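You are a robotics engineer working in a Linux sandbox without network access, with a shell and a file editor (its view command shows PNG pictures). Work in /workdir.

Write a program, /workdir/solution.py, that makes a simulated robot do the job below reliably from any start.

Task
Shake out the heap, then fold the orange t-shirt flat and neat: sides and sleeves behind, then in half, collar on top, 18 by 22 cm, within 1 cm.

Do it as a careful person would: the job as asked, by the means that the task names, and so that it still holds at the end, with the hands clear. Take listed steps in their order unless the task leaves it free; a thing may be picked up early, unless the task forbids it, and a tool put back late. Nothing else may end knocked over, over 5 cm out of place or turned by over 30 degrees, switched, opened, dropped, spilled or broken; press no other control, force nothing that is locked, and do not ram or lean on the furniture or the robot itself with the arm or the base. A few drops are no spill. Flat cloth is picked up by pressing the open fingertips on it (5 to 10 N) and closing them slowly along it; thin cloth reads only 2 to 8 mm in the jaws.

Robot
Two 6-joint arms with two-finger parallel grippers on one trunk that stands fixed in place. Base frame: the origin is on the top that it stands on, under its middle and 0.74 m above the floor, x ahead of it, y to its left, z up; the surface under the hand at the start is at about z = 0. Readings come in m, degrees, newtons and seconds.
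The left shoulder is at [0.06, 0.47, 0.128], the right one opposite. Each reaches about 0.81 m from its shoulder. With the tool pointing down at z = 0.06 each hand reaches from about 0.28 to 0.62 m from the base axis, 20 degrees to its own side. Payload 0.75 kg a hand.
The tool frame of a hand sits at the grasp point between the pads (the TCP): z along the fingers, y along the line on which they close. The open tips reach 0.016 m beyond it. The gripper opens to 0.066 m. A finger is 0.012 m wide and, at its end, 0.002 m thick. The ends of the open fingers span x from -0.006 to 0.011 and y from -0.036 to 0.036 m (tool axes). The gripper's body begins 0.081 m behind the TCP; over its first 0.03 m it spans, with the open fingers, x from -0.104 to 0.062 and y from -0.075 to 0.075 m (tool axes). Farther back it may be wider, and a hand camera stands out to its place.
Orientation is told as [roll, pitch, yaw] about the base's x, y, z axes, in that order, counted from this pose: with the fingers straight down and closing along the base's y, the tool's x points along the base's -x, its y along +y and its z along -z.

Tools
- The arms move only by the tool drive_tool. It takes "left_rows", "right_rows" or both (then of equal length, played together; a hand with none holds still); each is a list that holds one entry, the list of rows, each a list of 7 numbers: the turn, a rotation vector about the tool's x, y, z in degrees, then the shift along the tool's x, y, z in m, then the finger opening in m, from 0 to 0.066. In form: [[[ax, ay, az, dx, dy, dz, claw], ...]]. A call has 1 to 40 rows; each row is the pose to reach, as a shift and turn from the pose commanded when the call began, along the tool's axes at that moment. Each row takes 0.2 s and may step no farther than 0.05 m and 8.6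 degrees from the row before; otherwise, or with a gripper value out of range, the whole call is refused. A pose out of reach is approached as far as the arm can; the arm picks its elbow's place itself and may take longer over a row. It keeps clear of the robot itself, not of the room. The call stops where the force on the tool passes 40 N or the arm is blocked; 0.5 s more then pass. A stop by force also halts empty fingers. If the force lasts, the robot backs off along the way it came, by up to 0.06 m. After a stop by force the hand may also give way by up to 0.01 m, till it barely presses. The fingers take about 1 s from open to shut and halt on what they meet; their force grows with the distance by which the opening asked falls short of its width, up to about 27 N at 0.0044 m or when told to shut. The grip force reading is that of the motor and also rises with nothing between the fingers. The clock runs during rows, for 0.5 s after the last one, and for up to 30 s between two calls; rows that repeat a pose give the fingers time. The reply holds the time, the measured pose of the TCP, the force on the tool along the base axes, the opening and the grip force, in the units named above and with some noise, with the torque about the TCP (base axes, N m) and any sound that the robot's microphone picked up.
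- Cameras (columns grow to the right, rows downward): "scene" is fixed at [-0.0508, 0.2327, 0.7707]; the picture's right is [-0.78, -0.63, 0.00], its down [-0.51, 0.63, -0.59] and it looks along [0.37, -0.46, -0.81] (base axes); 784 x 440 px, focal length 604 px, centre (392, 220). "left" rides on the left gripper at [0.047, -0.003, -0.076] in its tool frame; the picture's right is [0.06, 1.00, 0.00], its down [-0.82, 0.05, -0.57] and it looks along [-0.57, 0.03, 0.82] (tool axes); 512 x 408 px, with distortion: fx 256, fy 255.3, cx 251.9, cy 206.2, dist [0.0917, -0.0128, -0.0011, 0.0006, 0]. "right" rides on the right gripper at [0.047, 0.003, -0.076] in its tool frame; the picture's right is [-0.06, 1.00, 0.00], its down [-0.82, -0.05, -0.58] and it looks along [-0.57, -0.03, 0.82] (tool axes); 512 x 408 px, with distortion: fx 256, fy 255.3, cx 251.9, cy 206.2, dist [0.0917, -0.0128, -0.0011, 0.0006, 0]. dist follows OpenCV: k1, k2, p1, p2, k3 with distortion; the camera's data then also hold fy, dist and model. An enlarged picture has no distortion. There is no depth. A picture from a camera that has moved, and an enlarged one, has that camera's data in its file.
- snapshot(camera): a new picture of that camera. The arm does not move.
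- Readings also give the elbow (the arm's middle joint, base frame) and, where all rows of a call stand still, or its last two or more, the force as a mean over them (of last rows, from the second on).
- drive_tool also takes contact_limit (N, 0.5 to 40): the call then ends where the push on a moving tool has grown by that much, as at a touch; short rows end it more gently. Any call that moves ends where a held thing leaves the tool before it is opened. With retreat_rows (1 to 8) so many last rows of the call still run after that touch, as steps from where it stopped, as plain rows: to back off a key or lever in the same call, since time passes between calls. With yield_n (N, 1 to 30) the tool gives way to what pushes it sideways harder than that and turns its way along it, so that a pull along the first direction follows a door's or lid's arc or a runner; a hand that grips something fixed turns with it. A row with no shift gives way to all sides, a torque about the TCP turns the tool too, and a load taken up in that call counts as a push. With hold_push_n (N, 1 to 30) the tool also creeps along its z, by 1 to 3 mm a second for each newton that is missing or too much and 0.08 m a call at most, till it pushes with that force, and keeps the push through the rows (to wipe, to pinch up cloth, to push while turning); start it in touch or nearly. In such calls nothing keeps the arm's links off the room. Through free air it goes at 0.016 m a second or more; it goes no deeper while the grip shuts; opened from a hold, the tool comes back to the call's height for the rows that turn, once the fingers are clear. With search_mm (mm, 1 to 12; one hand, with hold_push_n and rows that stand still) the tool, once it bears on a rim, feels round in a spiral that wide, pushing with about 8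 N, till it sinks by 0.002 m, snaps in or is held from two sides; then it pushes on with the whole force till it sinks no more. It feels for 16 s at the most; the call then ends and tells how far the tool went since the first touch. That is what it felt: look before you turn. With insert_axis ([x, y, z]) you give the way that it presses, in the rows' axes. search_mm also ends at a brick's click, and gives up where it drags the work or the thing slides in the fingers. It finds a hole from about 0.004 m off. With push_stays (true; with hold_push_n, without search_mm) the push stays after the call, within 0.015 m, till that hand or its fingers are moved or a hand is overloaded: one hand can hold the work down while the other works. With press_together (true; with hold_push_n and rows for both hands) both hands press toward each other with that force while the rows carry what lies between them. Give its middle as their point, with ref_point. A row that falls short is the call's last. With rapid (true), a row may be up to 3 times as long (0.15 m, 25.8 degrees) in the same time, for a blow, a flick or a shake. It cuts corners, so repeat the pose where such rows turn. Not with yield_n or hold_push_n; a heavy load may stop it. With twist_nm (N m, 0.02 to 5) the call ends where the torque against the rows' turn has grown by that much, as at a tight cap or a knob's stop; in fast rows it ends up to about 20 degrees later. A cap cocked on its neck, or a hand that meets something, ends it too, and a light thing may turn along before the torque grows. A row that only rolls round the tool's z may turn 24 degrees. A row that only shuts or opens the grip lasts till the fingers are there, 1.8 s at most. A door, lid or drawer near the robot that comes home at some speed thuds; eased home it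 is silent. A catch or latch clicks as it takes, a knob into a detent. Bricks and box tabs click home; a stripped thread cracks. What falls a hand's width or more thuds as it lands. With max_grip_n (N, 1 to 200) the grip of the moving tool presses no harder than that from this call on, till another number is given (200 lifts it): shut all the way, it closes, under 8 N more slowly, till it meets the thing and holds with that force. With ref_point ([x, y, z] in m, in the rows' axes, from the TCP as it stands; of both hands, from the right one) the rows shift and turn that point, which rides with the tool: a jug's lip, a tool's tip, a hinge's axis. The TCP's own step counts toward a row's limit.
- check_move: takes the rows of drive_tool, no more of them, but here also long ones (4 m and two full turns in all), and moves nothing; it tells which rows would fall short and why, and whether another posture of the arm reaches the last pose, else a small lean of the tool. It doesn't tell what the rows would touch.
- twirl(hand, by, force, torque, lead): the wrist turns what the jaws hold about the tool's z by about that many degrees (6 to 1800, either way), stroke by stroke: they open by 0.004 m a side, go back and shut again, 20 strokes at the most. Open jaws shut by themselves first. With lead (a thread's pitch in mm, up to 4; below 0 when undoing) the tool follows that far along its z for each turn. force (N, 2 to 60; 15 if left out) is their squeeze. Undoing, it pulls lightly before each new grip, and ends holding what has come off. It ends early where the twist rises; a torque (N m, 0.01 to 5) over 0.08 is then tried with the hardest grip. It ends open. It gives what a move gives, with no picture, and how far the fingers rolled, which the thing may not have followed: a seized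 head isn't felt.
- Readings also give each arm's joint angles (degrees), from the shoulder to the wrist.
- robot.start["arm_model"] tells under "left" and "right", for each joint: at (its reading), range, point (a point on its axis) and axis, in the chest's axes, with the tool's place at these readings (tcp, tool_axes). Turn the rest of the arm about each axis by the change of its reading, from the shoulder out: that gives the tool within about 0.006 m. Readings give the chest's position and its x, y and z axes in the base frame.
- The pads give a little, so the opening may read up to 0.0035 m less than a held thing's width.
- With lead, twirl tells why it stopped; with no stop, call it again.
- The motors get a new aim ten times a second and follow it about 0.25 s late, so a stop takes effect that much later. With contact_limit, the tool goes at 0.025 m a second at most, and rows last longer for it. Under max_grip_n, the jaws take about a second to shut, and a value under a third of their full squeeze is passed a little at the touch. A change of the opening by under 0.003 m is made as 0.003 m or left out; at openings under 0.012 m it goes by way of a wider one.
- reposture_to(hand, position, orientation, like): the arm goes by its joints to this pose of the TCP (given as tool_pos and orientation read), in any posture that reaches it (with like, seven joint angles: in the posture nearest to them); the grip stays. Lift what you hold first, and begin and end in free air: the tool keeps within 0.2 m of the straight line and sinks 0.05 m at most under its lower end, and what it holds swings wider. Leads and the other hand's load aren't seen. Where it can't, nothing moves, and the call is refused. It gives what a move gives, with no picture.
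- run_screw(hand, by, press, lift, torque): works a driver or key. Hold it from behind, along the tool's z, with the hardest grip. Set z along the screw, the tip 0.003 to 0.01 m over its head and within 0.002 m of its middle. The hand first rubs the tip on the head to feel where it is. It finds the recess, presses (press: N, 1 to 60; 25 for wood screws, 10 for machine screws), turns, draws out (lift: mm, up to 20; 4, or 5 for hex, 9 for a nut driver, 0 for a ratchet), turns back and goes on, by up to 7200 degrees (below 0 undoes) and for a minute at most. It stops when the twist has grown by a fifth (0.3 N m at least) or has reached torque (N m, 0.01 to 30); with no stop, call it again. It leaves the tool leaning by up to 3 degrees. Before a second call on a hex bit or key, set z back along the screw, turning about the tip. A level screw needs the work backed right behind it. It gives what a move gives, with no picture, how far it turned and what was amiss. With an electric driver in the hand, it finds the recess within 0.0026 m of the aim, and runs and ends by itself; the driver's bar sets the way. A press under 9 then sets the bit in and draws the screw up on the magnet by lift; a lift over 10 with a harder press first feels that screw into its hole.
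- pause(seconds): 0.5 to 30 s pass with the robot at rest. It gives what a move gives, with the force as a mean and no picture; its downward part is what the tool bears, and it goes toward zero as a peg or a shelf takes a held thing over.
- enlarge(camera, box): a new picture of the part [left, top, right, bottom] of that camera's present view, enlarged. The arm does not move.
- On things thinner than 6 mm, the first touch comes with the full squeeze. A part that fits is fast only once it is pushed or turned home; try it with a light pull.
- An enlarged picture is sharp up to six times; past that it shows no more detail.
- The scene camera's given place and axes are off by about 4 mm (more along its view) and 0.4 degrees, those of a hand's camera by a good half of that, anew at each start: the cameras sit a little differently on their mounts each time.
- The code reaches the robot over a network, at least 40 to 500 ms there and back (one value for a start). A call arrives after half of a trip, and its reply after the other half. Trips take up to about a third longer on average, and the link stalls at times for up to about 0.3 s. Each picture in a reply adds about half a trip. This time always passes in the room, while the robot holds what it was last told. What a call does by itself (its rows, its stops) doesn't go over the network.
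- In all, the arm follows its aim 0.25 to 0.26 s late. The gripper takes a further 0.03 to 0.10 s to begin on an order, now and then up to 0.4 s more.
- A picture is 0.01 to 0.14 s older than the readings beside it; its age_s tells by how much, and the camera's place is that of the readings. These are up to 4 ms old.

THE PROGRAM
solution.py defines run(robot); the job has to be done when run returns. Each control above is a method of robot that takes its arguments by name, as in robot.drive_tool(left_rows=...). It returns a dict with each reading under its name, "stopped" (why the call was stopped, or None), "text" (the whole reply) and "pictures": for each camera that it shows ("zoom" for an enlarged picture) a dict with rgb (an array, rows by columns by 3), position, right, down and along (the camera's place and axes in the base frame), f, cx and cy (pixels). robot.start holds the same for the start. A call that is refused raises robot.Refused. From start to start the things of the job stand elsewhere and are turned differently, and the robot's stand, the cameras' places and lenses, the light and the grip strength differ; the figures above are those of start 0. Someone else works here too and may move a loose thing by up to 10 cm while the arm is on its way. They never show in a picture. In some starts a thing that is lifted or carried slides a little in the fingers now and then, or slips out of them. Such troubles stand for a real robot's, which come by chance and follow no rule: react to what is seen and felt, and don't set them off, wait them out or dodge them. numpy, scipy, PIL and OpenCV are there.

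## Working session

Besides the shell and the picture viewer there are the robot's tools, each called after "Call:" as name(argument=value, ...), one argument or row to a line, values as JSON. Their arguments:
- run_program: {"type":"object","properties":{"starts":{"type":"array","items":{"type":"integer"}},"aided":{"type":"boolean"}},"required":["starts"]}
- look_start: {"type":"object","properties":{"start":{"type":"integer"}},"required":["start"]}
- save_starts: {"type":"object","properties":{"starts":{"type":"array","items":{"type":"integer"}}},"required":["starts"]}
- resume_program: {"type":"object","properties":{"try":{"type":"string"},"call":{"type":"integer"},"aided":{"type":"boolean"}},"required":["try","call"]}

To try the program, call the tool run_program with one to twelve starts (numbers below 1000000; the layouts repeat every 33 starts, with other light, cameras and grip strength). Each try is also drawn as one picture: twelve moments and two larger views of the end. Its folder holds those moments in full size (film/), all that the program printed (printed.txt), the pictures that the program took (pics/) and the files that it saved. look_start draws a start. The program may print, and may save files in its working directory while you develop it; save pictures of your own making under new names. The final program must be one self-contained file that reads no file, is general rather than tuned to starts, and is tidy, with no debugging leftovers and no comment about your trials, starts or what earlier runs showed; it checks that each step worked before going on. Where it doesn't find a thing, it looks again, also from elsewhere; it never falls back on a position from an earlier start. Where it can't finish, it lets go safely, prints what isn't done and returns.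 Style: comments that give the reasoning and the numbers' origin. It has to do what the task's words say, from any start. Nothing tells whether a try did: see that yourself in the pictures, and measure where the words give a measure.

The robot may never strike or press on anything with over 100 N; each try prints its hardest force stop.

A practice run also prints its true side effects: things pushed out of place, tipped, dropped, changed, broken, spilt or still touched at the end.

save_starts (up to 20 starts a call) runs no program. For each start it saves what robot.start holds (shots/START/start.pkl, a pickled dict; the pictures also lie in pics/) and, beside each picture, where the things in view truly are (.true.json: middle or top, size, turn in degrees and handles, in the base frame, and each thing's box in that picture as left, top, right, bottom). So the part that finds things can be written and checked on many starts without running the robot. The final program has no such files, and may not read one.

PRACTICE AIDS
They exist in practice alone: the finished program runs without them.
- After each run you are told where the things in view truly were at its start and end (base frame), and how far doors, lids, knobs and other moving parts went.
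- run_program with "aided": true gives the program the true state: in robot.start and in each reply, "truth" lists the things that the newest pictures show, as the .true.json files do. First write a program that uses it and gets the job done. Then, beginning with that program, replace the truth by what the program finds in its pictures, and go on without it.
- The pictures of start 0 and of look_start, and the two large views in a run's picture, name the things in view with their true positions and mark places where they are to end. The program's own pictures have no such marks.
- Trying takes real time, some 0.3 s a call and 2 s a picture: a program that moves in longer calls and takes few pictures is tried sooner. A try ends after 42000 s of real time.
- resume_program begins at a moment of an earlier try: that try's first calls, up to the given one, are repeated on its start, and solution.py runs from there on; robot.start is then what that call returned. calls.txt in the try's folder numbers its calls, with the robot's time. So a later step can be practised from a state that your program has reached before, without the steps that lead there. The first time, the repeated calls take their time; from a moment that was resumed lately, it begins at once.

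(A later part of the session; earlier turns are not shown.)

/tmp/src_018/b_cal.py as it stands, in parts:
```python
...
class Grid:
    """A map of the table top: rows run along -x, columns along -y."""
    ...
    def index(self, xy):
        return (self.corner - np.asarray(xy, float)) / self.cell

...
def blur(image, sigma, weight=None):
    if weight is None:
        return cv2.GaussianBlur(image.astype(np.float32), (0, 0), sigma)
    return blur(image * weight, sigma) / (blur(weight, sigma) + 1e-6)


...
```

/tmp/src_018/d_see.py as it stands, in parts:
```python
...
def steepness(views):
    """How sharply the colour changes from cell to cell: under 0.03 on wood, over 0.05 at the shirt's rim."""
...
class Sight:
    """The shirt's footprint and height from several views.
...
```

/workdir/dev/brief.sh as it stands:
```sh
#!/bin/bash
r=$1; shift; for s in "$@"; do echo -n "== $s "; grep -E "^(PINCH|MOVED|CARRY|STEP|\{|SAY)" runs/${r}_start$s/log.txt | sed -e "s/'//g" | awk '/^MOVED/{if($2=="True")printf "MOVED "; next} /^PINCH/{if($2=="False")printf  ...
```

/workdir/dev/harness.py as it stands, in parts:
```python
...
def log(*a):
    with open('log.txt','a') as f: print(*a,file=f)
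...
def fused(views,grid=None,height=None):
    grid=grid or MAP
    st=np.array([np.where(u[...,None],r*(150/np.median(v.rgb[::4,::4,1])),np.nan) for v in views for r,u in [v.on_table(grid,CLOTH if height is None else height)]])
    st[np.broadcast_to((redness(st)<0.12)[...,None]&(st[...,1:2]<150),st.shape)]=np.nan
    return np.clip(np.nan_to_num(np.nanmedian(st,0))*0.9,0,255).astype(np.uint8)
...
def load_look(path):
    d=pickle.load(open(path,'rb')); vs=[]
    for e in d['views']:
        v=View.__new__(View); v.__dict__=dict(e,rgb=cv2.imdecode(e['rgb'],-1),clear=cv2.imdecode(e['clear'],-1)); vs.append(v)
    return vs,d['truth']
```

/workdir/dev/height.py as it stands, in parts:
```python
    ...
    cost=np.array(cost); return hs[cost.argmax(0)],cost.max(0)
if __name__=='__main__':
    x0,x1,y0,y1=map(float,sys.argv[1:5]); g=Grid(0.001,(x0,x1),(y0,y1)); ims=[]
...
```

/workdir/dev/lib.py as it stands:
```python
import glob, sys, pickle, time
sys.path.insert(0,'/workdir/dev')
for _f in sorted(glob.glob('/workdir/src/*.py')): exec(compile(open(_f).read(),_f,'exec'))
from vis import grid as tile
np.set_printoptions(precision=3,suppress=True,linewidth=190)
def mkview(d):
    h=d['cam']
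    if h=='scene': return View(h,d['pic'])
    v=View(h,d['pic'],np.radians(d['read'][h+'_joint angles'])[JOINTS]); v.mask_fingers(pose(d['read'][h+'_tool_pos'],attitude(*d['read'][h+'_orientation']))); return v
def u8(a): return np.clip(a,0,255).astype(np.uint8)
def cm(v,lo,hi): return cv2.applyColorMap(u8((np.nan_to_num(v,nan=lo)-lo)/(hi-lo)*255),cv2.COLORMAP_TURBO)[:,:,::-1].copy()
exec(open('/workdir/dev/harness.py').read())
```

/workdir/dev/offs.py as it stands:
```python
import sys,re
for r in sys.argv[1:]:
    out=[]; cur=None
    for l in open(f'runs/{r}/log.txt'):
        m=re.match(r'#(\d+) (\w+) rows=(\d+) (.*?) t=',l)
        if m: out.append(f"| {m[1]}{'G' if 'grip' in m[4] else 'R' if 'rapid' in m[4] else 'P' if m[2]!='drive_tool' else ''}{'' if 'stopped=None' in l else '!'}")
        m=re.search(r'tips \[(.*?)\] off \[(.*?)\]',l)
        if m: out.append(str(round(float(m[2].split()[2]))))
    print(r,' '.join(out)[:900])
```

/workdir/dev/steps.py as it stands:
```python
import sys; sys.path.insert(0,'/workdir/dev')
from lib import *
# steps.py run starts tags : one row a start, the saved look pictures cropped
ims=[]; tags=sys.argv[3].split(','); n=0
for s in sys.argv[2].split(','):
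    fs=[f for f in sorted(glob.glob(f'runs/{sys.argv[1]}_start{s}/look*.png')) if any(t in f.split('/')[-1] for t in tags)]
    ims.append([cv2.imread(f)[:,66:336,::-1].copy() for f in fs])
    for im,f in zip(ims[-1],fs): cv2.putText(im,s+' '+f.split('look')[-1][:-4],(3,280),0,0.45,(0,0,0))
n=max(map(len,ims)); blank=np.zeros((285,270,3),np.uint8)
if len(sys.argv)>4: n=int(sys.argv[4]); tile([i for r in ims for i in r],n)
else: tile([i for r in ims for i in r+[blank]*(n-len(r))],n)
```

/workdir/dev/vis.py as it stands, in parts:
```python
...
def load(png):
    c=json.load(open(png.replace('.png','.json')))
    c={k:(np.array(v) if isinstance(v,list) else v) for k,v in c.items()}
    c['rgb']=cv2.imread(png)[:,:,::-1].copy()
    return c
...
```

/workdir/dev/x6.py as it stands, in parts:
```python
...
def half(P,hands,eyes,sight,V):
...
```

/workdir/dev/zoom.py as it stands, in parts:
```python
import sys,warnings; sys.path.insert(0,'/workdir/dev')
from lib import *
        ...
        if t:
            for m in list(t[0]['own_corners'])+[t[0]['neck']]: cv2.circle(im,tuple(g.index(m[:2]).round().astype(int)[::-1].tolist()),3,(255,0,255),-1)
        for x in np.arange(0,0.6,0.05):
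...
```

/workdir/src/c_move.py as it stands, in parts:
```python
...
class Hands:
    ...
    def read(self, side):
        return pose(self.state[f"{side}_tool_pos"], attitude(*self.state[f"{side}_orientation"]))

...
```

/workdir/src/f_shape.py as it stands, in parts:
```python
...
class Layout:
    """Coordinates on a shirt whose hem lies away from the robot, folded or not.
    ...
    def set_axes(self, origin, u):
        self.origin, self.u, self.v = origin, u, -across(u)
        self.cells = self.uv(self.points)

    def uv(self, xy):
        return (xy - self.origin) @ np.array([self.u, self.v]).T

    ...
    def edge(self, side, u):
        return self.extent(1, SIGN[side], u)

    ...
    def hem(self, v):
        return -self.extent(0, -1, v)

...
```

```bash
cd /workdir; bash dev/brief.sh 019 12 13 14 15 16 17 18 19 20 21 22 23 | sed -e 's/steps: 14, //; s/hem_slack: .012, //; s/cuff_slack: .022, //; s/half_slack: .016, //'; rm -f /tmp/m.png; python3 dev/steps.py 019 12,13,14,15,16,17,18,19,20,21,22,23 sider,half,end 9
```

```text
== 12 {arc: .075, cu: .315, hem_height: .038, cuff_height: .55, H: .08, alpha: 50, yaw: 60}
SH(.072 .230 [.262,-.18] 54.2°) O(.157 .319 [.547,-.029] 1.3°) C(.158 .425 [.535,-.036] 12.8°) S(.158 .416 [.53,-.035] 12.9°) H(.158 .429 [.478,.013] .3°) Fl(.156 .427 [.527,.003] .6°) Fr(.116 .428 [.525,-.023] -4.1°) HALF(.090 .431 [.53,-0.] -3.7°) end(.097 .205 [.53,-.006] -2.5°) RECT [.205 .206]
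== 13 {arc: .09, cu: .315, hem_height: .038, cuff_height: .75, H: .08, alpha: 50, yaw: 60}
SH(.078 .207 [.402,-.056] 47.2°) O(.156 .304 [.533,-.025] 9.9°) C(.157 .424 [.514,-.015] 1.2°) S(.159 .415 [.506,-.018] 11.2°) H(.158 .421 [.454,.025] -.6°) Fl(.157 .423 [.529,-.001] .8°) Fr(.118 .425 [.53,-.029] -2.1°) HALF(.090 .426 [.53,.001] 3.6°) EMPTY[.0042,.0] CF HALF(.091 .417 [.524,.002] 2.7°) EMPTY[.0036,.0006] CF HALF(.091 .412 [.525,.002] 2.7°) end(.094 .219 [.546,.007] -.2°) RECT [.198 .226]
== 14 {arc: .075, cu: .315, hem_height: .048, cuff_height: .55, H: .08, alpha: 50, yaw: 90}
SH(.079 .211 [.338,-.132] 48.1°) O(.158 .304 [.548,-.021] 5.8°) C(.157 .425 [.535,-.019] 5.7°) EMPTY[.0027,.0016] CF C(.157 .425 [.535,-.018] 5.4°) S(.158 .413 [.525,-.024] 6.5°) H(.158 .425 [.493,-.005] 1.9°) Fl(.157 .432 [.531,-.007] .6°) Fr(.119 .430 [.529,-.033] -1.1°) HALF(.089 .426 [.522,-.013] 5.6°) EMPTY[.0,.0019] CF HALF(.090 .425 [.521,-.013] 6.1°) EMPTY[.0,.0019] CF HALF(.090 .425 [.521,-.012] 5.9°) EMPTY[.0005,.0024] CF HALF(.090 .427 [.521,-.012] 5.9°) EMPTY[.0,.0038] CF HALF(.090 .425 [.521,-.012] 6.1°) EMPTY[.0,.003] CF HALF(.090 .425 [.521,-.012] 5.9°) EMPTY[.0,.0027] CF 
== 15 {arc: .09, cu: .315, hem_height: .048, cuff_height: .75, H: .08, alpha: 50, yaw: 90}
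SH(.074 .224 [.287,.026] 29.1°) O(.158 .309 [.546,-.021] 7.2°) C(.158 .431 [.536,-.019] 8.2°) S(.160 .424 [.533,-.02] 8.7°) H(.159 .433 [.496,.001] 1.2°) Fl(.158 .435 [.528,.001] 1.6°) Fr(.119 .437 [.529,-.03] .5°) HALF(.091 .438 [.529,-0.] 1.5°) end(.095 .208 [.537,.005] -1.0°) RECT [.201 .214]
== 16 {arc: .075, cu: .315, hem_height: .038, cuff_height: .55, H: .08, alpha: 65, yaw: 60}
SH(.075 .234 [.319,-.033] 5.4°) O(.158 .302 [.544,-.023] 5.6°) C(.158 .426 [.536,-.02] 6.4°) S(.159 .414 [.527,-.015] 6.8°) H(.158 .425 [.497,.009] .6°) Fl(.157 .428 [.527,-.003] 1.7°) Fr(.117 .426 [.524,-.026] -2.9°) HALF(.087 .427 [.52,-.004] 1.8°) end(.092 .209 [.525,-.004] 1.2°) RECT [.192 .215]
== 17 {arc: .09, cu: .315, hem_height: .038, cuff_height: .75, H: .08, alpha: 65, yaw: 60}
SH(.075 .234 [.388,-.023] 42.4°) O(.157 .300 [.537,-.016] 7.3°) C(.159 .423 [.528,-.004] 6.9°) S(.160 .417 [.523,-.003] 7.7°) H(.159 .428 [.489,.013] -.5°) Fl(.158 .433 [.531,-.003] .5°) Fr(.118 .425 [.527,-.02] -6.4°) HALF(.091 .425 [.522,-.002] .7°) end(.099 .210 [.528,.001] -2.1°) RECT [.202 .212]
== 18 {arc: .075, cu: .33, hem_height: .048, cuff_height: .55, H: .11, alpha: 50, yaw: 60}
SH(.077 .206 [.317,-.023] 32.7°) O(.157 .307 [.54,-.021] 8.1°) C(.157 .427 [.524,-.028] 1.9°) S(.160 .411 [.502,-.046] 14.7°) S(.159 .393 [.454,.017] .5°) H(.159 .375 [.429,.018] -2.9°) Fl(.157 .440 [.53,-.004] 1.5°) Fr(.116 .439 [.53,-.03] -2.3°) HALF(.088 .438 [.528,-.007] 2.9°) EMPTY[.0,.0041] CF HALF(.091 .433 [.519,-.011] 4.1°) end(.093 .220 [.524,-.008] 2.6°) RECT [.193 .223]
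== 19 {arc: .09, cu: .33, hem_height: .048, cuff_height: .75, H: .11, alpha: 50, yaw: 60}
SH(.075 .211 [.414,.04] 42.0°) O(.157 .306 [.542,-.026] 8.9°) C(.157 .420 [.522,-.011] 9.2°) S(.158 .412 [.497,-.006] 11.1°) S(.156 .394 [.451,.024] -1.7°) H(.157 .381 [.42,.021] -3.8°) Fl(.155 .428 [.529,-.008] 1.7°) Fr(.117 .426 [.53,-.031] -.8°) HALF(.088 .427 [.524,-.011] 8.9°) end(.096 .214 [.536,-.012] 6.4°) RECT [.2 .226]
== 20 {arc: .075, cu: .33, hem_height: .038, cuff_height: .55, H: .11, alpha: 50, yaw: 90}
SH(.074 .232 [.332,-.052] 46.0°) O(.158 .315 [.539,-.027] 1.3°) C(.158 .423 [.524,-.026] 11.8°) S(.159 .417 [.509,-.038] 13.7°) S(.158 .414 [.467,.004] 2.6°) H(.157 .387 [.439,.008] -.9°) Fl(.157 .429 [.525,.002] .9°) Fr(.120 .430 [.525,-.023] -1.6°) HALF(.088 .434 [.528,-.001] -.2°) end(.093 .206 [.529,-.005] 1.9°) RECT [.19 .206]
== 21 {arc: .09, cu: .33, hem_height: .038, cuff_height: .75, H: .11, alpha: 50, yaw: 90}
SH(.080 .215 [.367,-.004] 35.5°) O(.158 .302 [.546,-.024] 5.4°) C(.159 .424 [.54,-.019] 6.4°) S(.159 .415 [.52,-.01] 7.1°) H(.159 .427 [.487,.002] 2.3°) Fl(.158 .425 [.528,-.002] 1.4°) Fr(.128 .425 [.528,-.019] -1.8°) HALF(.088 .426 [.53,.021] .4°) end(.094 .209 [.542,.022] .4°) RECT [.194 .21]
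== 22 {arc: .075, cu: .33, hem_height: .048, cuff_height: .55, H: .11, alpha: 65, yaw: 60}
SH(.075 .229 [.308,-.012] 46.3°) O(.157 .307 [.541,-.018] 8.4°) C(.157 .422 [.532,-.014] 9.2°) S(.157 .403 [.506,-.02] 12.1°) S(.157 .409 [.46,.01] .4°) H(.156 .386 [.433,.016] -3.4°) Fl(.156 .431 [.529,-.002] .9°) Fr(.118 .428 [.529,-.025] -1.9°) HALF(.090 .427 [.529,-.004] 3.2°) end(.094 .210 [.549,.003] -2.1°) RECT [.193 .211]
== 23 {arc: .09, cu: .33, hem_height: .048, cuff_height: .75, H: .11, alpha: 65, yaw: 60}
SH(.079 .210 [.415,-.035] 38.7°) O(.158 .301 [.542,-.023] 5.8°) C(.157 .429 [.527,-.009] 4.9°) S(.159 .425 [.514,-.012] 6.8°) H(.157 .434 [.484,.008] -.2°) Fl(.158 .432 [.527,.004] -1.2°) Fr(.117 .433 [.527,-.027] -3.6°) HALF(.086 .432 [.525,-0.] -1.1°) CF HALF(.091 .435 [.52,0.] -1.3°) end(.094 .209 [.53,.012] -4.4°) RECT [.202 .211]
```

View /tmp/m.png

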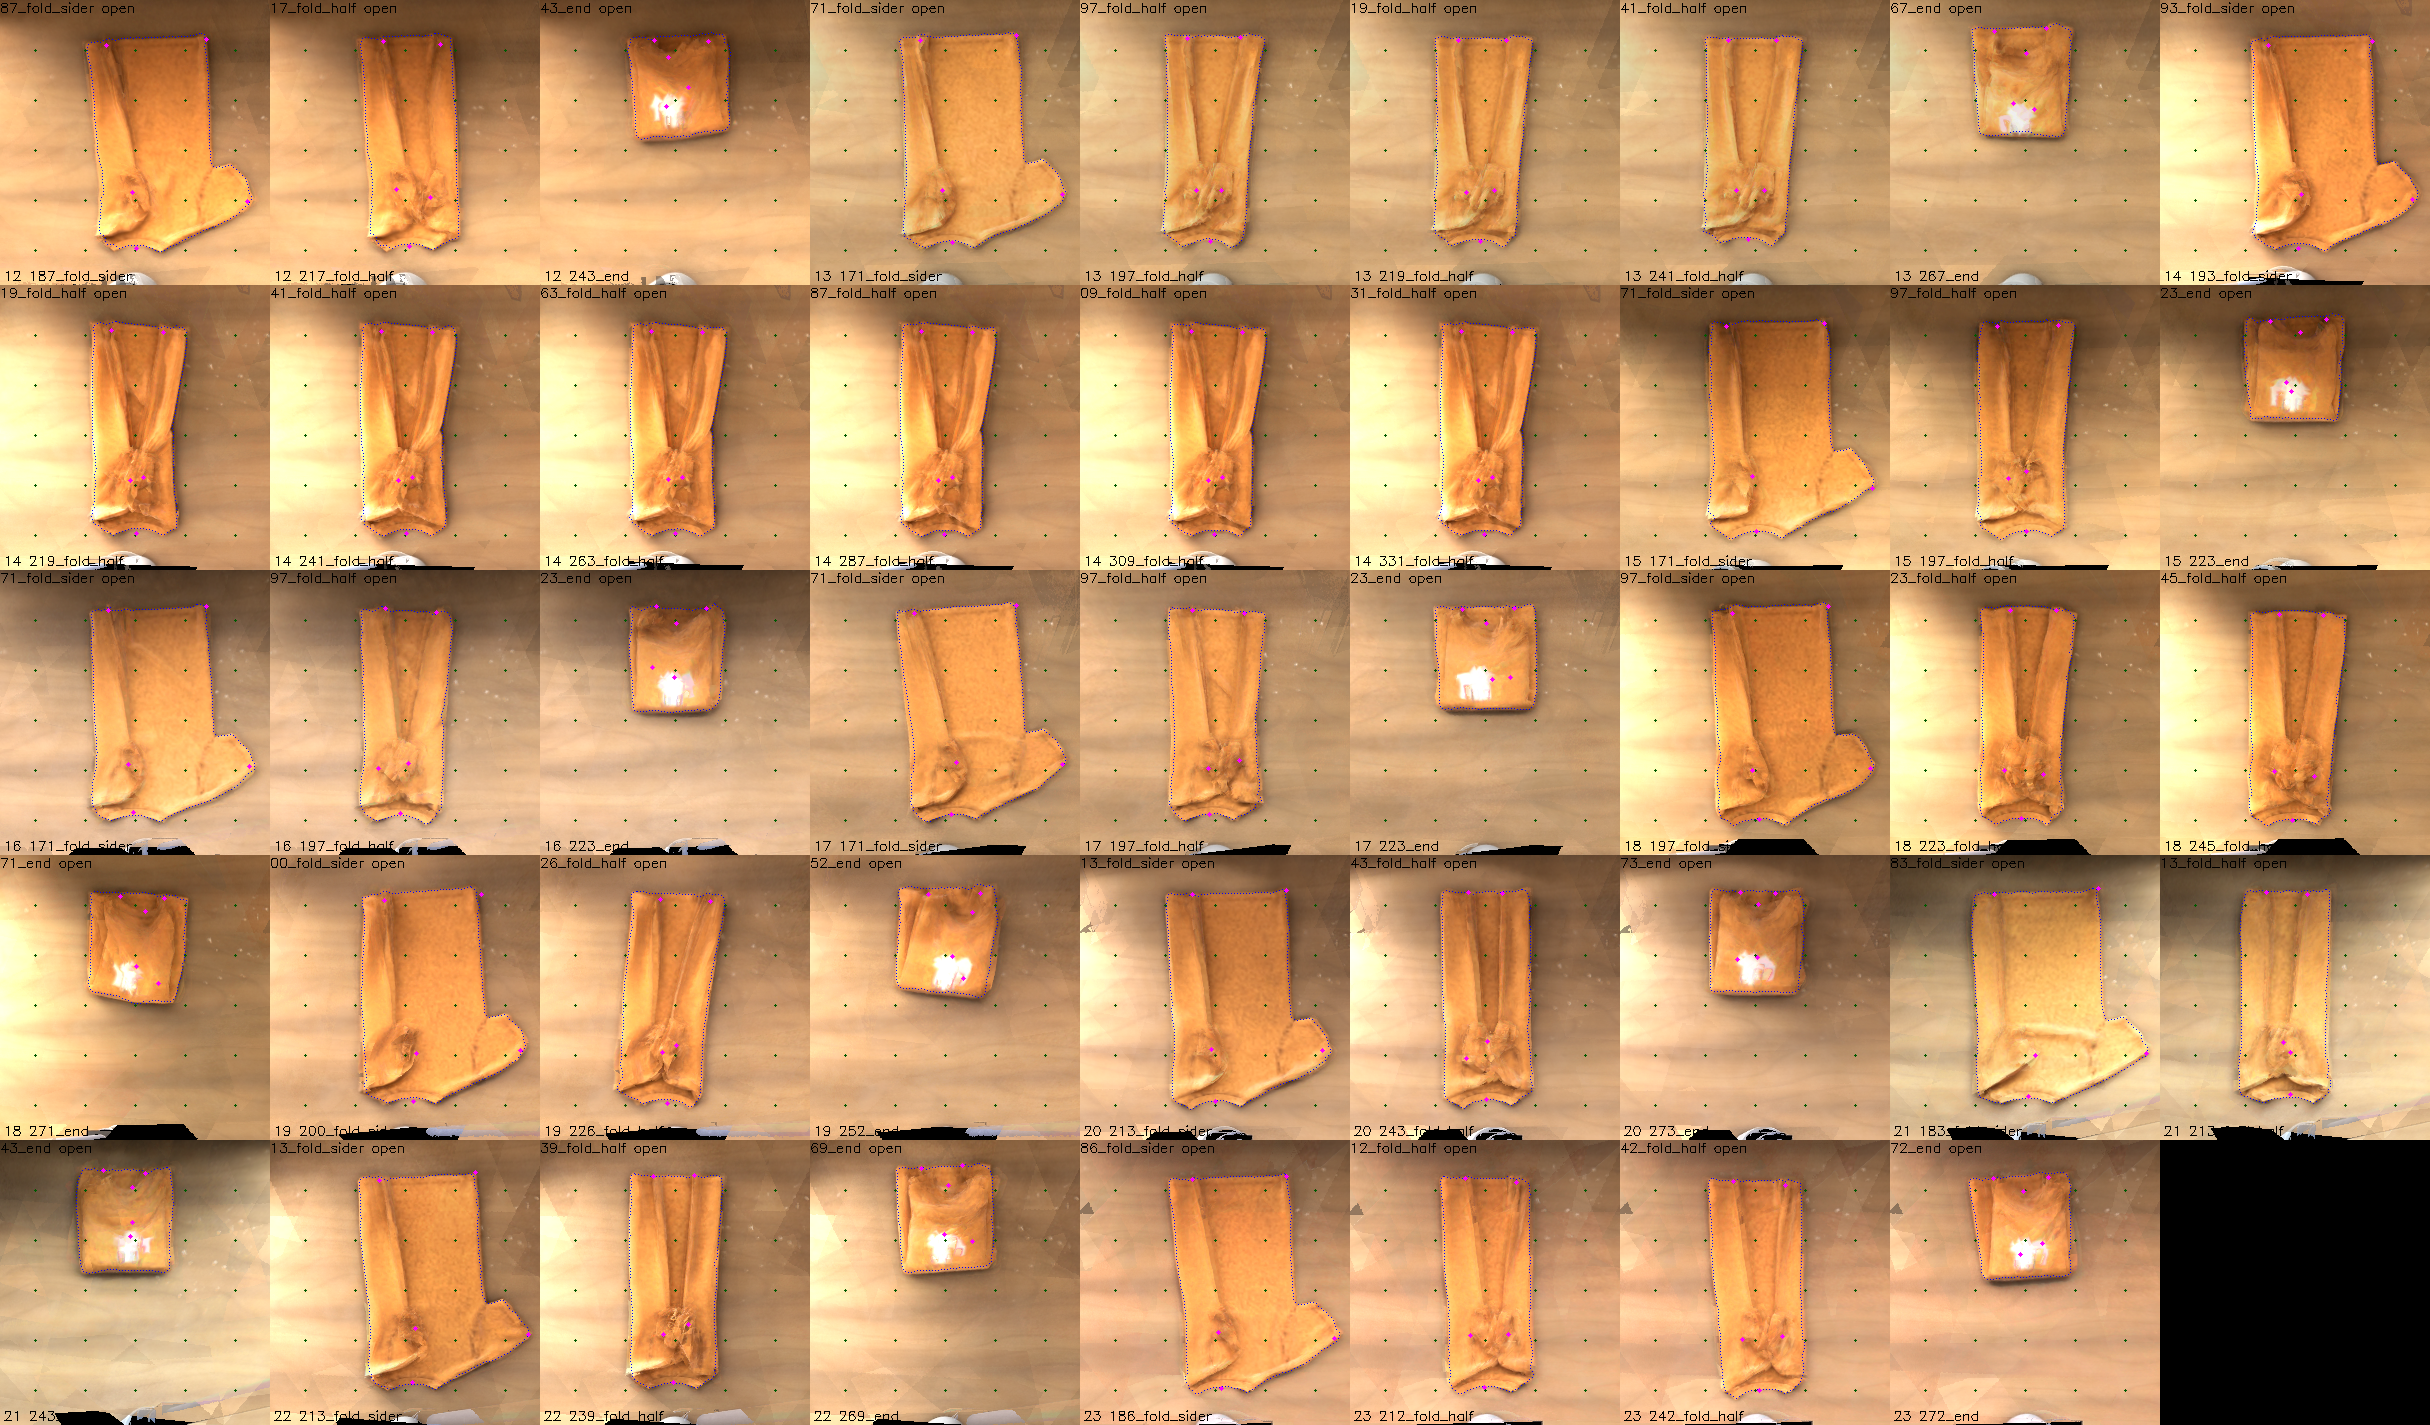

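```bash
cd /workdir && cat > dev/edges.py <<'E'
import sys,re,numpy as np
np.set_printoptions(linewidth=220,suppress=True,precision=3)
for s in sys.argv[2:]:
    L=open(f'runs/{sys.argv[1]}_start{s}/log.txt').read().split('\n'); seen={}
    for i,l in enumerate(L):
        if l.startswith('STEP'):
            tag=l.split()[1]; a=[np.array(x.split(),float) for x in re.findall(r'\[(.*?)\]',L[i+1])]
            tr=next((eval(x.strip()[6:]) for x in L[i-3:i] if x.strip().startswith('truth')),None)
            seen.setdefault(tag,(a,l,tr))
    out=f'{s:>3}'
    if 'fold_sider' in seen: a,_,tr=seen['fold_sider']; out+=' first '+' '.join(f'{x:3.0f}' for x in np.r_[a[0][:6]+a[1][:6]-158,a[0][6:10]+a[1][:6].mean()-158])+f" z{tr['top_z']*1000:.0f}" if tr else ''
    if 'fold_half' in seen: a,_,tr=seen['fold_half']; out+=' | strip '+' '.join(f'{x:3.0f}' for x in (a[0]+a[1])[:10])+(f" z{tr['top_z']*1000:.0f}" if tr else '')
    if 'end' in seen:
        a,l,tr=seen['end']; out+=' | end '+' '.join(f'{x:3.0f}' for x in (a[0]+a[1])[:5])+' len '+' '.join(f'{x:3.0f}' for x in a[2]-a[3])
        if tr:
            c=np.array(tr['corners'])[:,:2]; out+=' true '+' '.join(f'{x*1000:.0f}' for x in np.linalg.norm(c-np.roll(c,-1,0),axis=1))+f" z{tr['top_z']*1000:.0f}"
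    print(out)
E
python3 dev/edges.py 019 12 13 14 15 16 17 18 19 20 21 22 23; grep -h -A2 "stopped=stopped" runs/019_start*/log.txt | grep stopped | sed -e 's/t=[0-9.]* real=[^ ]* //' | cut -c1-170; grep -c "as far as" runs/019_start*/log.txt | tr '\n' ' '
```

```text
 12 first  80  76  74  74  69  68  65  66  75  80 z38 | strip 183 180 177 180 181 179 172 169 174 177 z36 | end 196 197 189 189 190 len 205 201 199 197 195 true 186 199 197 187 z46
 13 first  77  77  79  77  76  77  77  80  83  87 z35 | strip 198 185 184 173 172 167 164 163 165 163 z47 | end 197 191 191 185 175 len 215 213 209 215 227 true 213 205 209 170 z51
 14 first  82  79  81  81  79  81  75  74  77  84 z36 | strip 188 184 180 172 166 164 160 158 164 170 z50
 15 first  77  87  83  78  79  79  75  74  80  84 z33 | strip 185 191 179 179 173 169 167 165 171 175 z42 | end 193 201 193 187 180 len 195 199 203 205 209 true 204 201 196 176 z44
 16 first  72  76  78  78  82  80  78  80  90  92 z37 | strip 182 183 175 171 161 157 157 160 163 163 z51 | end 183 189 187 179 175 len 206 207 207 203 211 true 200 189 203 160 z51
 17 first  79  81  79  76  73  68  73  77  86  92 z36 | strip 193 187 179 177 169 163 165 167 177 183 z45 | end 200 203 197 195 193 len 201 203 207 203 205 true 203 201 198 186 z49
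 18 first  73  71  74  75  74  73  73  70  78  78 z36 | strip 189 179 177 169 170 168 160 154 162 162 z48 | end 189 187 187 186 181 len 203 206 221 209 216 true 196 196 168 213 z50
 19 first  73  71  75  79  83  87  79  79  76  77 z39 | strip 189 178 176 173 169 169 165 164 163 159 z51 | end 198 197 190 188 182 len 204 204 212 210 224 true 191 197 175 218 z45
 20 first  83  85  81  79  79  78  76  76  78  82 z36 | strip 175 175 177 177 175 176 169 167 173 175 z44 | end 185 187 190 181 177 len 203 201 203 201 206 true 202 181 202 174 z46
 21 first  89 100  99  97  93  94  95  94  97  97 z35 | strip 171 179 177 175 171 169 169 169 177 183 z45 | end 187 193 191 183 181 len 211 199 203 203 208 true 204 181 206 178 z51
 22 first  73  76  77  77  76  73  65  64  68  69 z37 | strip 184 181 181 177 176 176 167 167 171 172 z47 | end 189 191 191 187 181 len 208 203 207 206 207 true 207 187 204 172 z46
 23 first  77  78  75  72  69  66  63  62  65  65 z37 | strip 177 173 173 171 171 169 165 161 167 163 z44 | end 199 193 189 184 180 len 203 202 204 206 208 true 203 202 196 176 z47
#271 drive_tool rows=1 {} stopped=stopped in row 1 (left hand): the force on the tool passed its limit at 48 N (the readings are from after the stop); the commanded pose 
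#22 drive_tool rows=7 {'max_grip_n': 25} stopped=stopped in row 2 (left hand): the held thing left the tool; the commanded pose is now the measured one
#224 drive_tool rows=5 {} stopped=stopped in row 4 (left hand): the held thing left the tool; the commanded pose is now the measured one
runs/019_start12/log.txt:0 runs/019_start13/log.txt:0 runs/019_start14/log.txt:0 runs/019_start15/log.txt:0 runs/019_start16/log.txt:0 runs/019_start17/log.txt:0 runs/019_start18/log.txt:0 runs/019_start19/log.txt:0 runs/019_start20/log.txt:0 runs/019_start21/log.txt:0 runs/019_start22/log.txt:0 runs/019_start23/log.txt:0 
```

```bash
cd /workdir && awk '/^#22[4-9] |^#23[0-1] |^#27[0-4] /{p=1} /^#23[2-9] |^#27[5-9] /{p=0} p' runs/019_start14/log.txt | sed -e 's/lag.*//; s/real=[^ ]* //' | cut -c1-170 | head -50; python3 dev/offs.py 019_start21 | cut -c1-1000
```

```text
#224 drive_tool rows=2 {} t=319.5 stopped=None
    l tips [137.247  85.001   3.803] off [2.5 1.4 3. ] F [1.4, 10.6, 20.1] w 0.0397 0.0 
    r tips [113.645 -46.956   9.557] off [2.8 3.5 8.1] F [0.8, -5.3, 16.0] w 0.0402 0.1 
MOVED False 
#226 drive_tool rows=7 {'max_grip_n': 25} t=321.7 stopped=None
    l tips [146.289  83.518   4.084] off [3.6 0.7 3.3] F [-1.5, 10.9, 13.8] w 0.0 7.7 
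    r tips [123.867 -46.934   9.345] off [5.1 4.3 7.9] F [-0.4, -3.7, 14.4] w 0.0019 32.6 
PINCH False [0.0, 0.0019]
#227 drive_tool rows=1 {} t=324.0 stopped=None
    l tips [146.61   83.312   4.186] off [3.9 0.5 3.4] F [-0.5, 0.9, 0.4] w 0.04 0.1 
    r tips [114.636 -45.188   9.36 ] off [-4.1  6.1  7.9] F [-3.8, -3.5, 14.0] w 0.0397 0.2 
#228 drive_tool rows=3 {} t=325.2 stopped=None
    l tips [142.66   89.755  76.65 ] off [ -0.    6.9 -14.1] F [0.5, 0.9, -4.4] w 0.04 0.2 
    r tips [117.815 -58.88   75.425] off [ -1.   -7.6 -16.1] F [0.2, -0.8, -5.0] w 0.04 0.1 
CARRY False 
#229 drive_tool rows=10 {} t=327.8 stopped=None
    l tips [206.97  294.823 331.766] off [ 0.7 -1.6 -7.5] F [-1.1, -0.4, -6.3] w 0.0659 0.0 
    r tips [ 202.084 -292.15   329.575] off [ 0.   1.7 -7.7] F [-0.2, 0.8, -5.3] w 0.0659 0.0 
#270 drive_tool rows=7 {'max_grip_n': 25} t=382.8 stopped=None
    l tips [149.395  85.433   4.005] off [2.5 0.1 7. ] F [-2.5, 12.4, 19.3] w 0.0005 7.4 
    r tips [116.872 -41.763   9.631] off [ 3.9  7.2 10.8] F [-0.8, -2.9, 15.4] w 0.0024 33.0 
PINCH False [0.0005, 0.0024]
#271 drive_tool rows=1 {} t=384.0 stopped=stopped in row 1 (left hand): the force on the tool passed its limit at 48 N (the readings are from after the stop); the command
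    l tips [136.254  85.875   4.153] off [-10.7   0.6   7.1] F [-0.4, -0.1, 0.2] w 0.0302 0.4 
    r tips [107.175 -40.748  10.014] off [-5.8  8.2 11.2] F [-0.5, -1.2, 1.3] w 0.0394 0.1 
#272 drive_tool rows=3 {} t=385.2 stopped=None
    l tips [132.761  89.977  85.522] off [-3.4  4.  -8.4] F [-0.7, 0.0, -5.6] w 0.04 0.0 
    r tips [107.916 -44.527  90.513] off [ 0.7 -3.4 -9.2] F [-1.9, -0.6, -4.8] w 0.0394 0.1 
CARRY False 
#273 drive_tool rows=10 {} t=387.8 stopped=None
    l tips [207.942 295.958 334.015] off [ 1.7 -0.4 -5.1] F [-0.8, 0.5, -5.4] w 0.0659 0.1 
    r tips [ 201.891 -294.749  331.71 ] off [-0.1 -0.9 -5.5] F [0.0, 1.0, -6.6] w 0.0656 0.0 
#274 reposture_to rows=0  t=388.6 stopped=None
    l tips [207.272 296.47  334.63 ] off [ 1.1  0.1 -4.5] F [-0.1, 1.7, -3.3] w 0.0659 0.2 
    r tips [ 201.805 -294.867  332.016] off [-0.2 -1.  -5.2] F [-0.7, 0.1, -5.3] w 0.0656 0.0 
019_start21 | 1P 112 0 | 2P -7 119 | 3 -7 -4 | 7 -6 -7 | 10 -12 -7 | 13 -8 -9 | 16 -4 -2 | 17 -2 | 18 -10 | 19 -1 -4 | 20 3 -1 | 22G 4 -1 | 23 -10 -6 | 24R -9 -12 | 25 -5 -7 | 26 -6 -7 | 27 -12 -12 | 28 -8 -8 | 32 -9 -7 | 35 -6 -9 | 38 -9 -8 | 41 -4 -4 | 42 -4 | 43 -3 | 44 -2 -2 | 45 -4 -2 | 46 -2 -2 | 48G -4 -4 | 49 -17 -17 | 50 -11 -12 | 51 -7 -2 | 52 -7 -1 | 53 -8 -2 | 54 -13 -16 | 55 -6 -8 | 59 -8 -6 | 62 -12 -9 | 65 -10 -8 | 68 -3 -3 | 69 0 | 70 0 | 71 0 -1 | 72 5 4 | 74G 5 4 | 75 5 4 | 76 5 4 | 77 5 4 | 78 5 4 | 79 -11 -12 | 80 -5 -5 | 81 0 0 | 82 0 0 | 83 -1 -1 | 84 -10 -9 | 85 -8 -6 | 89 -8 -7 | 92 -11 -6 | 95 -9 -9 | 98 -5 -2 | 99 -3 | 100 -2 | 101 -2 0 | 102 4 4 | 104G 4 5 | 105 4 5 | 106 4 5 | 107 4 5 | 108 4 5 | 109 -10 -14 | 110 0 -6 | 111 0 -3 | 112 -1 -1 | 113 -1 -2 | 114 -11 -12 | 115 -8 -6 | 119 -8 -7 | 122 -8 -8 | 125 -9 -8 | 128 1 -3 | 129 -6 | 130 -6 | 131 -3 -5 | 132 2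 -1 | 134G
```

```bash
cd /workdir && cat > dev/corner.py <<'E'
import sys; sys.path.insert(0,'/workdir/dev')
from lib import *
def get(f):
    if not os.path.exists(f+'.sight'): pickle.dump(Sight(load_look(f)[0]).__dict__,open(f+'.sight','wb'))
    s=Sight.__new__(Sight); s.__dict__=pickle.load(open(f+'.sight','rb')); return s,pickle.load(open(f,'rb'))['truth'][0]
if __name__=='__main__':
  for n in sys.argv[2:]:
    out=n+' '; F0=None
    for tag in ('sidel','sider','half','end'):
        fs=sorted(glob.glob(f'runs/{sys.argv[1]}_start{n}/look*{tag}.pkl'))
        if not fs: continue
        s,t=get(fs[0]); F=Layout(s); F0=F0 or F; F.set_axes(F0.origin,F0.u); c=np.array(t['own_corners']); uv=F.uv(c[:,:2]); uv=uv[:2][np.argsort(-uv[:2,1])]
        u=F.hem(0.0)+0.02
        out+=f"| {tag} L {F.edge('left',u)*1000:3.0f} c {uv[0,1]*1000:3.0f} R {F.edge('right',u)*1000:3.0f} c {-uv[1,1]*1000:3.0f} "
        if tag!='end': out+=f"({F.edge('left',0.2)*1000:3.0f} {F.edge('right',0.2)*1000:3.0f}) "
    print(out)
E
python3 dev/corner.py 019 12 13 14 15 16 17 18 19 20 21 22 23; python3 dev/corner.py 018 0 1 3 4 | head -0; cat dev/zoom.py | head -20; ls runs/019_start14/film
```

```text
12 | sidel L 153 c 154 R 156 c 155 (155 156) | sider L  93 c  54 R 144 c 146 ( 73 154) | half L  87 c  42 R  94 c  73 ( 71 108) | end L  89 c  40 R 112 c  69 
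13 | sidel L 154 c 155 R 153 c 150 (153 158) | sider L  92 c  52 R 145 c 142 ( 79 156) | half L 102 c  57 R  97 c  50 ( 95  74) | end L 108 c  63 R  89 c  41 
14 | sidel L 157 c 156 R 154 c 160 (157 158) | sider L  97 c  59 R 142 c 148 ( 87 152) | half L  89 c  54 R  96 c  50 ( 91  72) 
15 | sidel L 155 c 161 R 158 c 149 (156 159) | sider L  85 c  57 R 150 c 140 ( 82 157) | half L  89 c  55 R  96 c  67 ( 86  89) | end L  97 c  49 R  96 c  64 
16 | sidel L 147 c 152 R 152 c 152 (153 164) | sider L  91 c  57 R 140 c 139 ( 79 158) | half L  91 c  43 R  90 c  58 ( 79  80) | end L  89 c  42 R  94 c  60 
17 | sidel L 152 c 158 R 153 c 157 (154 161) | sider L 100 c  64 R 139 c 140 ( 76 155) | half L  96 c  49 R  97 c  56 ( 86  81) | end L 102 c  49 R  97 c  56 
18 | sidel L 152 c 160 R 151 c 153 (156 161) | sider L  90 c  50 R 141 c 143 ( 78 153) | half L  94 c  35 R  95 c  58 ( 86  81) | end L  92 c  33 R  97 c  55 
19 | sidel L 150 c 149 R 150 c 157 (152 159) | sider L  93 c  49 R 140 c 145 ( 90 155) | half L  95 c  36 R  92 c  64 (104  65) | end L 102 c  40 R  95 c  63 
20 | sidel L 154 c 161 R 155 c 150 (155 158) | sider L  96 c  44 R 145 c 143 ( 83 154) | half L  84 c  32 R  91 c  36 ( 81  94) | end L  86 c  28 R  99 c  42 
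21 | sidel L 158 c 154 R 151 c 151 (155 162) | sider L 104 c  63 R 144 c 145 ( 97 156) | half L 104 c  60 R  68 c  23 (105  64) | end L 116 c  66 R  71 c  18 
22 | sidel L 154 c 161 R 153 c 153 (156 157) | sider L  94 c  54 R 139 c 138 ( 80 151) | half L  90 c  46 R  93 c  35 ( 90  83) | end L  99 c  50 R  92 c  31 
23 | sidel L 155 c 159 R 156 c 155 (155 156) | sider L  89 c  43 R 148 c 146 ( 73 154) | half L  85 c  37 R  92 c  64 ( 81  90) | end L 109 c  60 R  94 c  49 
import sys,warnings; sys.path.insert(0,'/workdir/dev')
from lib import *
# zoom.py x0 x1 y0 y1 height cols viewindex|f files...
x0,x1,y0,y1,h=map(float,sys.argv[1:6]); cols=int(sys.argv[6]); g=Grid(max((y1-y0)*cols/1600,0.0005),(x0,x1),(y0,y1)); ims=[]
for f in sys.argv[8:]:
    vs,t=load_look(f)
    for k in sys.argv[7].split(','):
        if k=='f': im=fused(vs,g,h)
        else:
            rgb,u=vs[int(k)].on_table(g,h); im=u8(rgb*u[...,None])
        L=im[...,1].astype(np.float32); im=u8(im*0.9+(1.2*(L-blur(L,0.012/g.cell)))[...,None])
        if t:
            for m in list(t[0]['own_corners'])+[t[0]['neck']]: cv2.circle(im,tuple(g.index(m[:2]).round().astype(int)[::-1].tolist()),3,(255,0,255),-1)
        for x in np.arange(0,0.6,0.05):
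            for y in np.arange(-0.35,0.36,0.05): cv2.circle(im,tuple(g.index((x,y)).round().astype(int)[::-1].tolist()),1,(0,90,0),-1)
        cv2.putText(im,f.replace('runs/','')[:-4],(3,12),0,0.45,(0,0,0)); ims.append(im)
tile(ims,cols)
00_0s.png
01_35s.png
02_75s.png
03_108s.png
04_144s.png
05_183s.png
06_258s.png
07_320s.png
08_359s.png
09_390s.png
10_440s.png
11_475s.pngException ignored on flushing sys.stdout:
BrokenPipeError: [Errno 32] Broken pipe
```

```bash
cd /workdir && cat > dev/halfgrip.py <<'E'
import sys; sys.path.insert(0,'/workdir/dev')
from corner import *
ims=[]
for n in sys.argv[2:]:
    f=sorted(glob.glob(f'runs/{sys.argv[1]}_start{n}/look*half.pkl'))[0]; k=int(f.split('look')[-1][:3]); s,t=get(f); vs,_=load_look(f)
    g=Grid(0.0007,(0.07,0.27),(-0.13,0.13)); im=fused(vs,g,0.012); L=im[...,1].astype(np.float32); im=u8(im*0.9+(1.5*(L-blur(L,0.012/g.cell)))[...,None])
    txt=open(f'runs/{sys.argv[1]}_start{n}/log.txt').read(); m=next(m for m in re.finditer(r'#(\d+) drive_tool rows=7 \{.max_grip.*\n(.*)\n(.*)\n',txt) if int(m[1])>k)
    for l in (m[2],m[3]):
        p=np.array(re.search(r'tips \[(.*?)\]',l)[1].split(),float)/1000; c=tuple(g.index(p[:2]).round().astype(int)[::-1].tolist())
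        cv2.rectangle(im,(c[0]-8,c[1]-17),(c[0]+8,c[1]+40),(0,0,255),1); cv2.putText(im,f"z{p[2]*1000:.0f} w{float(re.search(r' w (.*?) ',l)[1])*1000:.1f}",(c[0]-40,c[1]-24),0,0.5,(0,0,0))
    cv2.putText(im,n,(3,14),0,0.5,(0,0,0)); ims.append(im)
tile(ims,6)
E
rm -f /tmp/m.png; python3 dev/halfgrip.py 019 12 13 14 15 16 17 18 19 20 21 22 23
```

```text
(no output)
```

View /tmp/m.png

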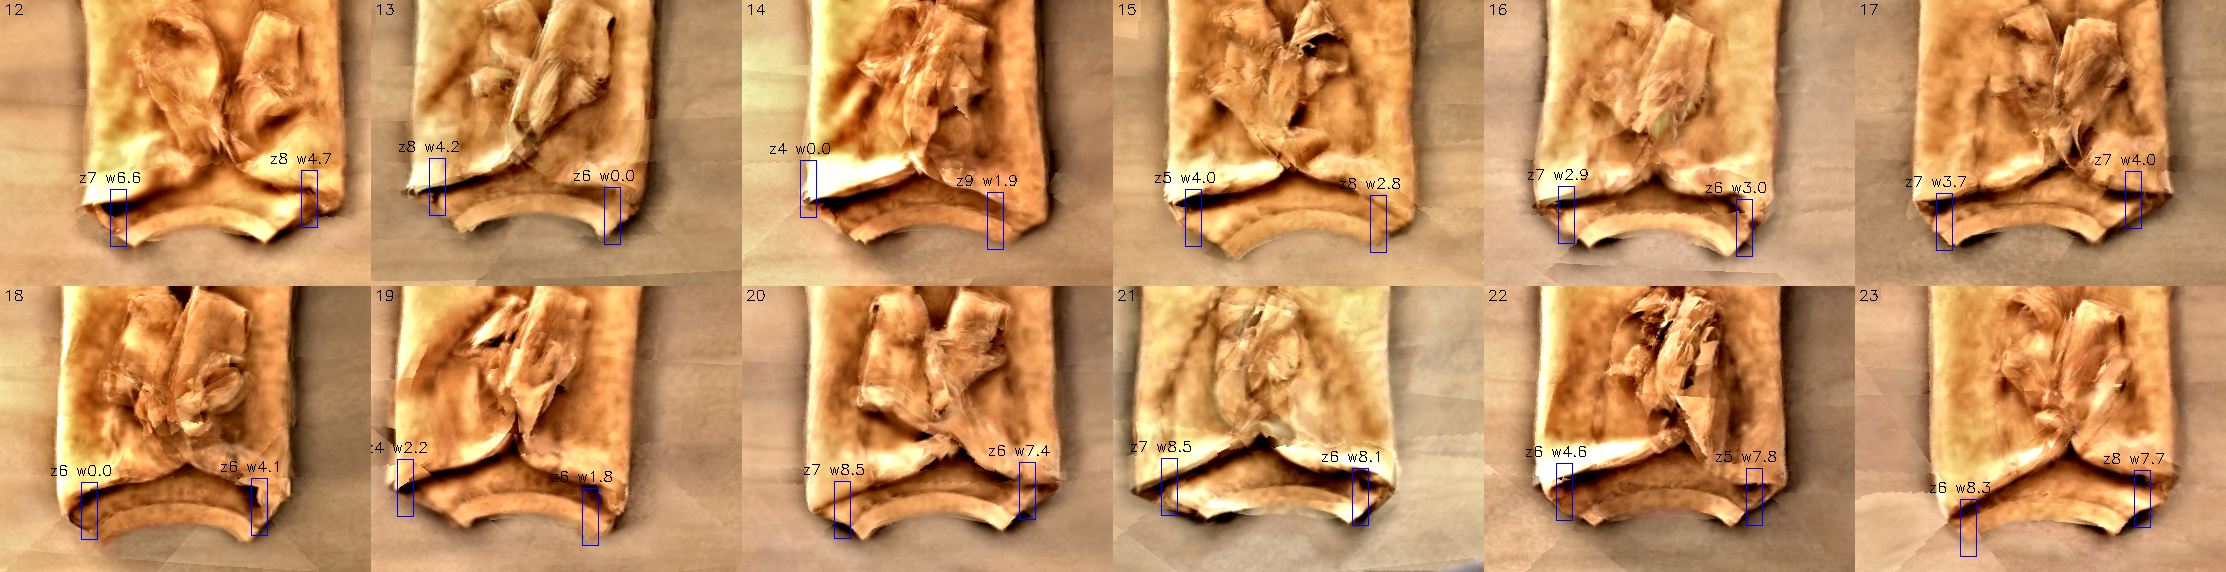

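```bash
cd /workdir && rm -f /tmp/m.png; python3 dev/steps.py 019 12,13,14,15,17,18,20,21,22,23 sleeves,hem,sidel 9 && python3 -c "
import cv2; im=cv2.imread('/tmp/m.png'); cv2.imwrite('/tmp/m.png',cv2.resize(im,None,fx=0.8,fy=0.8,interpolation=cv2.INTER_AREA))"
```

```text
(no output)
```

View /tmp/m.png

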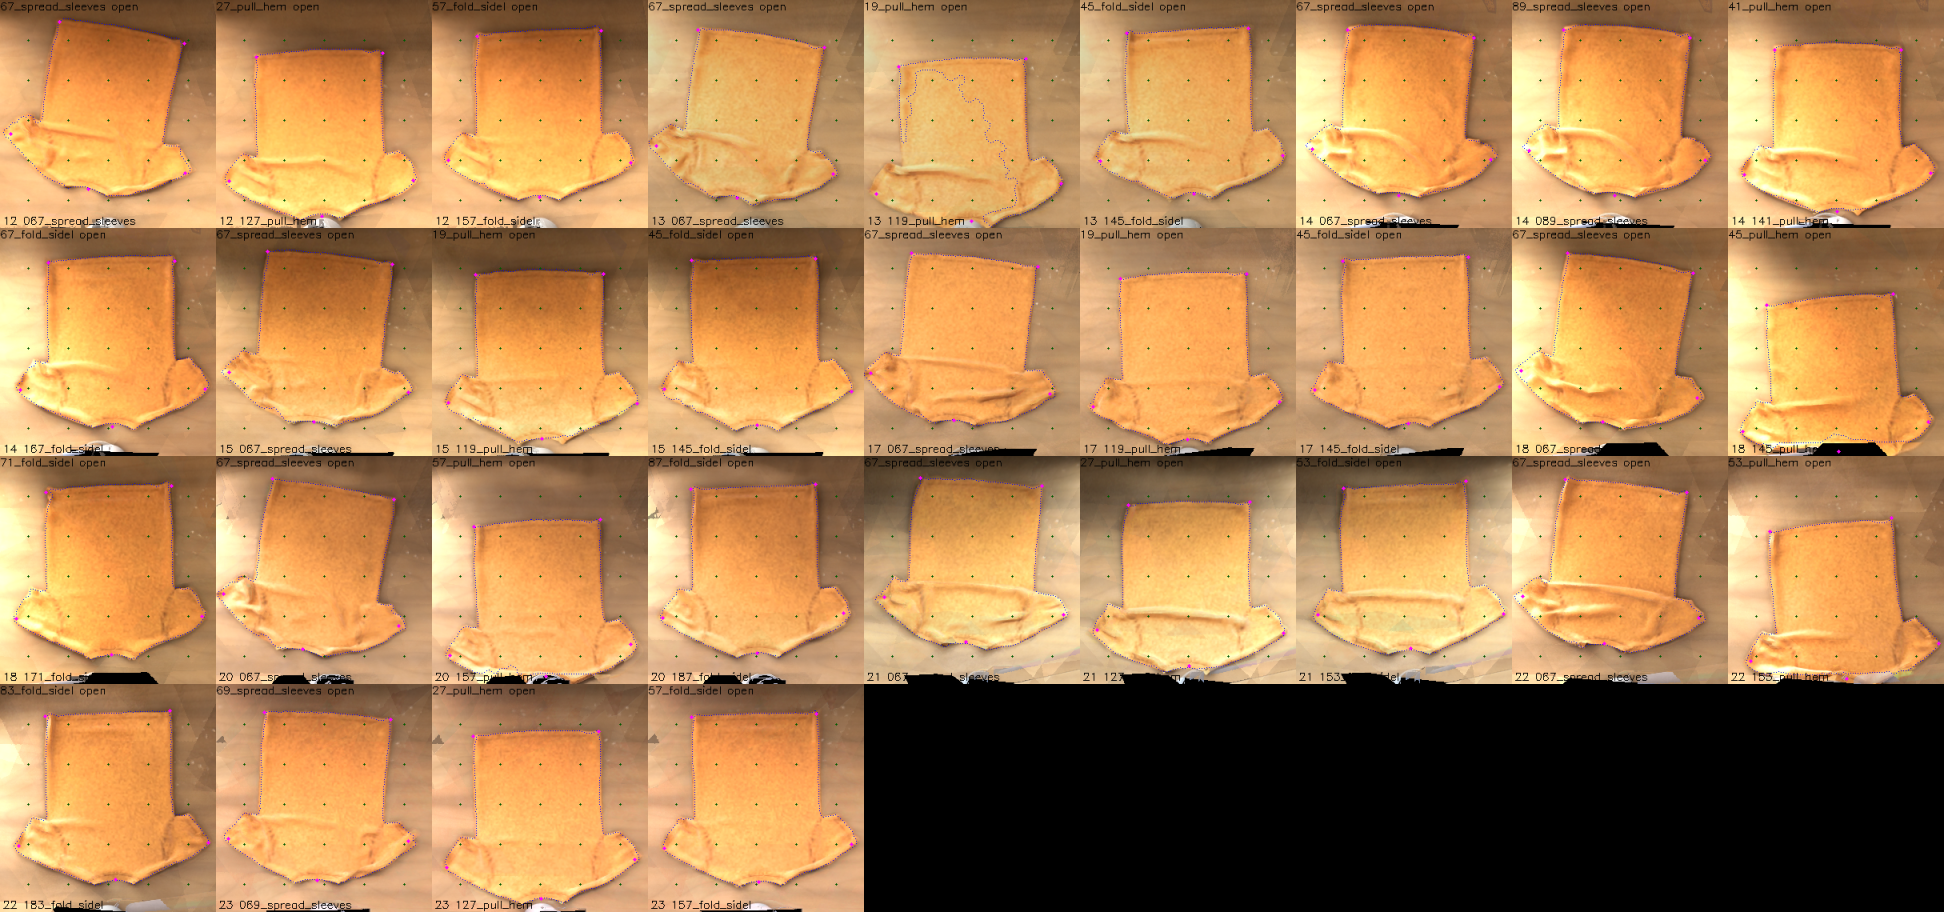

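```bash
cd /workdir && cat > /tmp/t.py <<'E'
import sys; sys.path.insert(0,'/workdir/dev')
from lib import *
ims=[]
for f in glob.glob('runs/019_start13/look119*.pkl')+glob.glob('runs/019_start13/look145*.pkl')+glob.glob('runs/019_start21/look127*.pkl'):
    vs,_=load_look(f); s=Sight(vs)
    ims+=[fused(vs),cm(s.score,0,1.2),cm(steepness(vs),0,0.1),u8(s.near*100+s.mask*155)]
tile(ims,4)
E
rm -f /tmp/m.png; python3 /tmp/t.py
```

```text
(no output)
```

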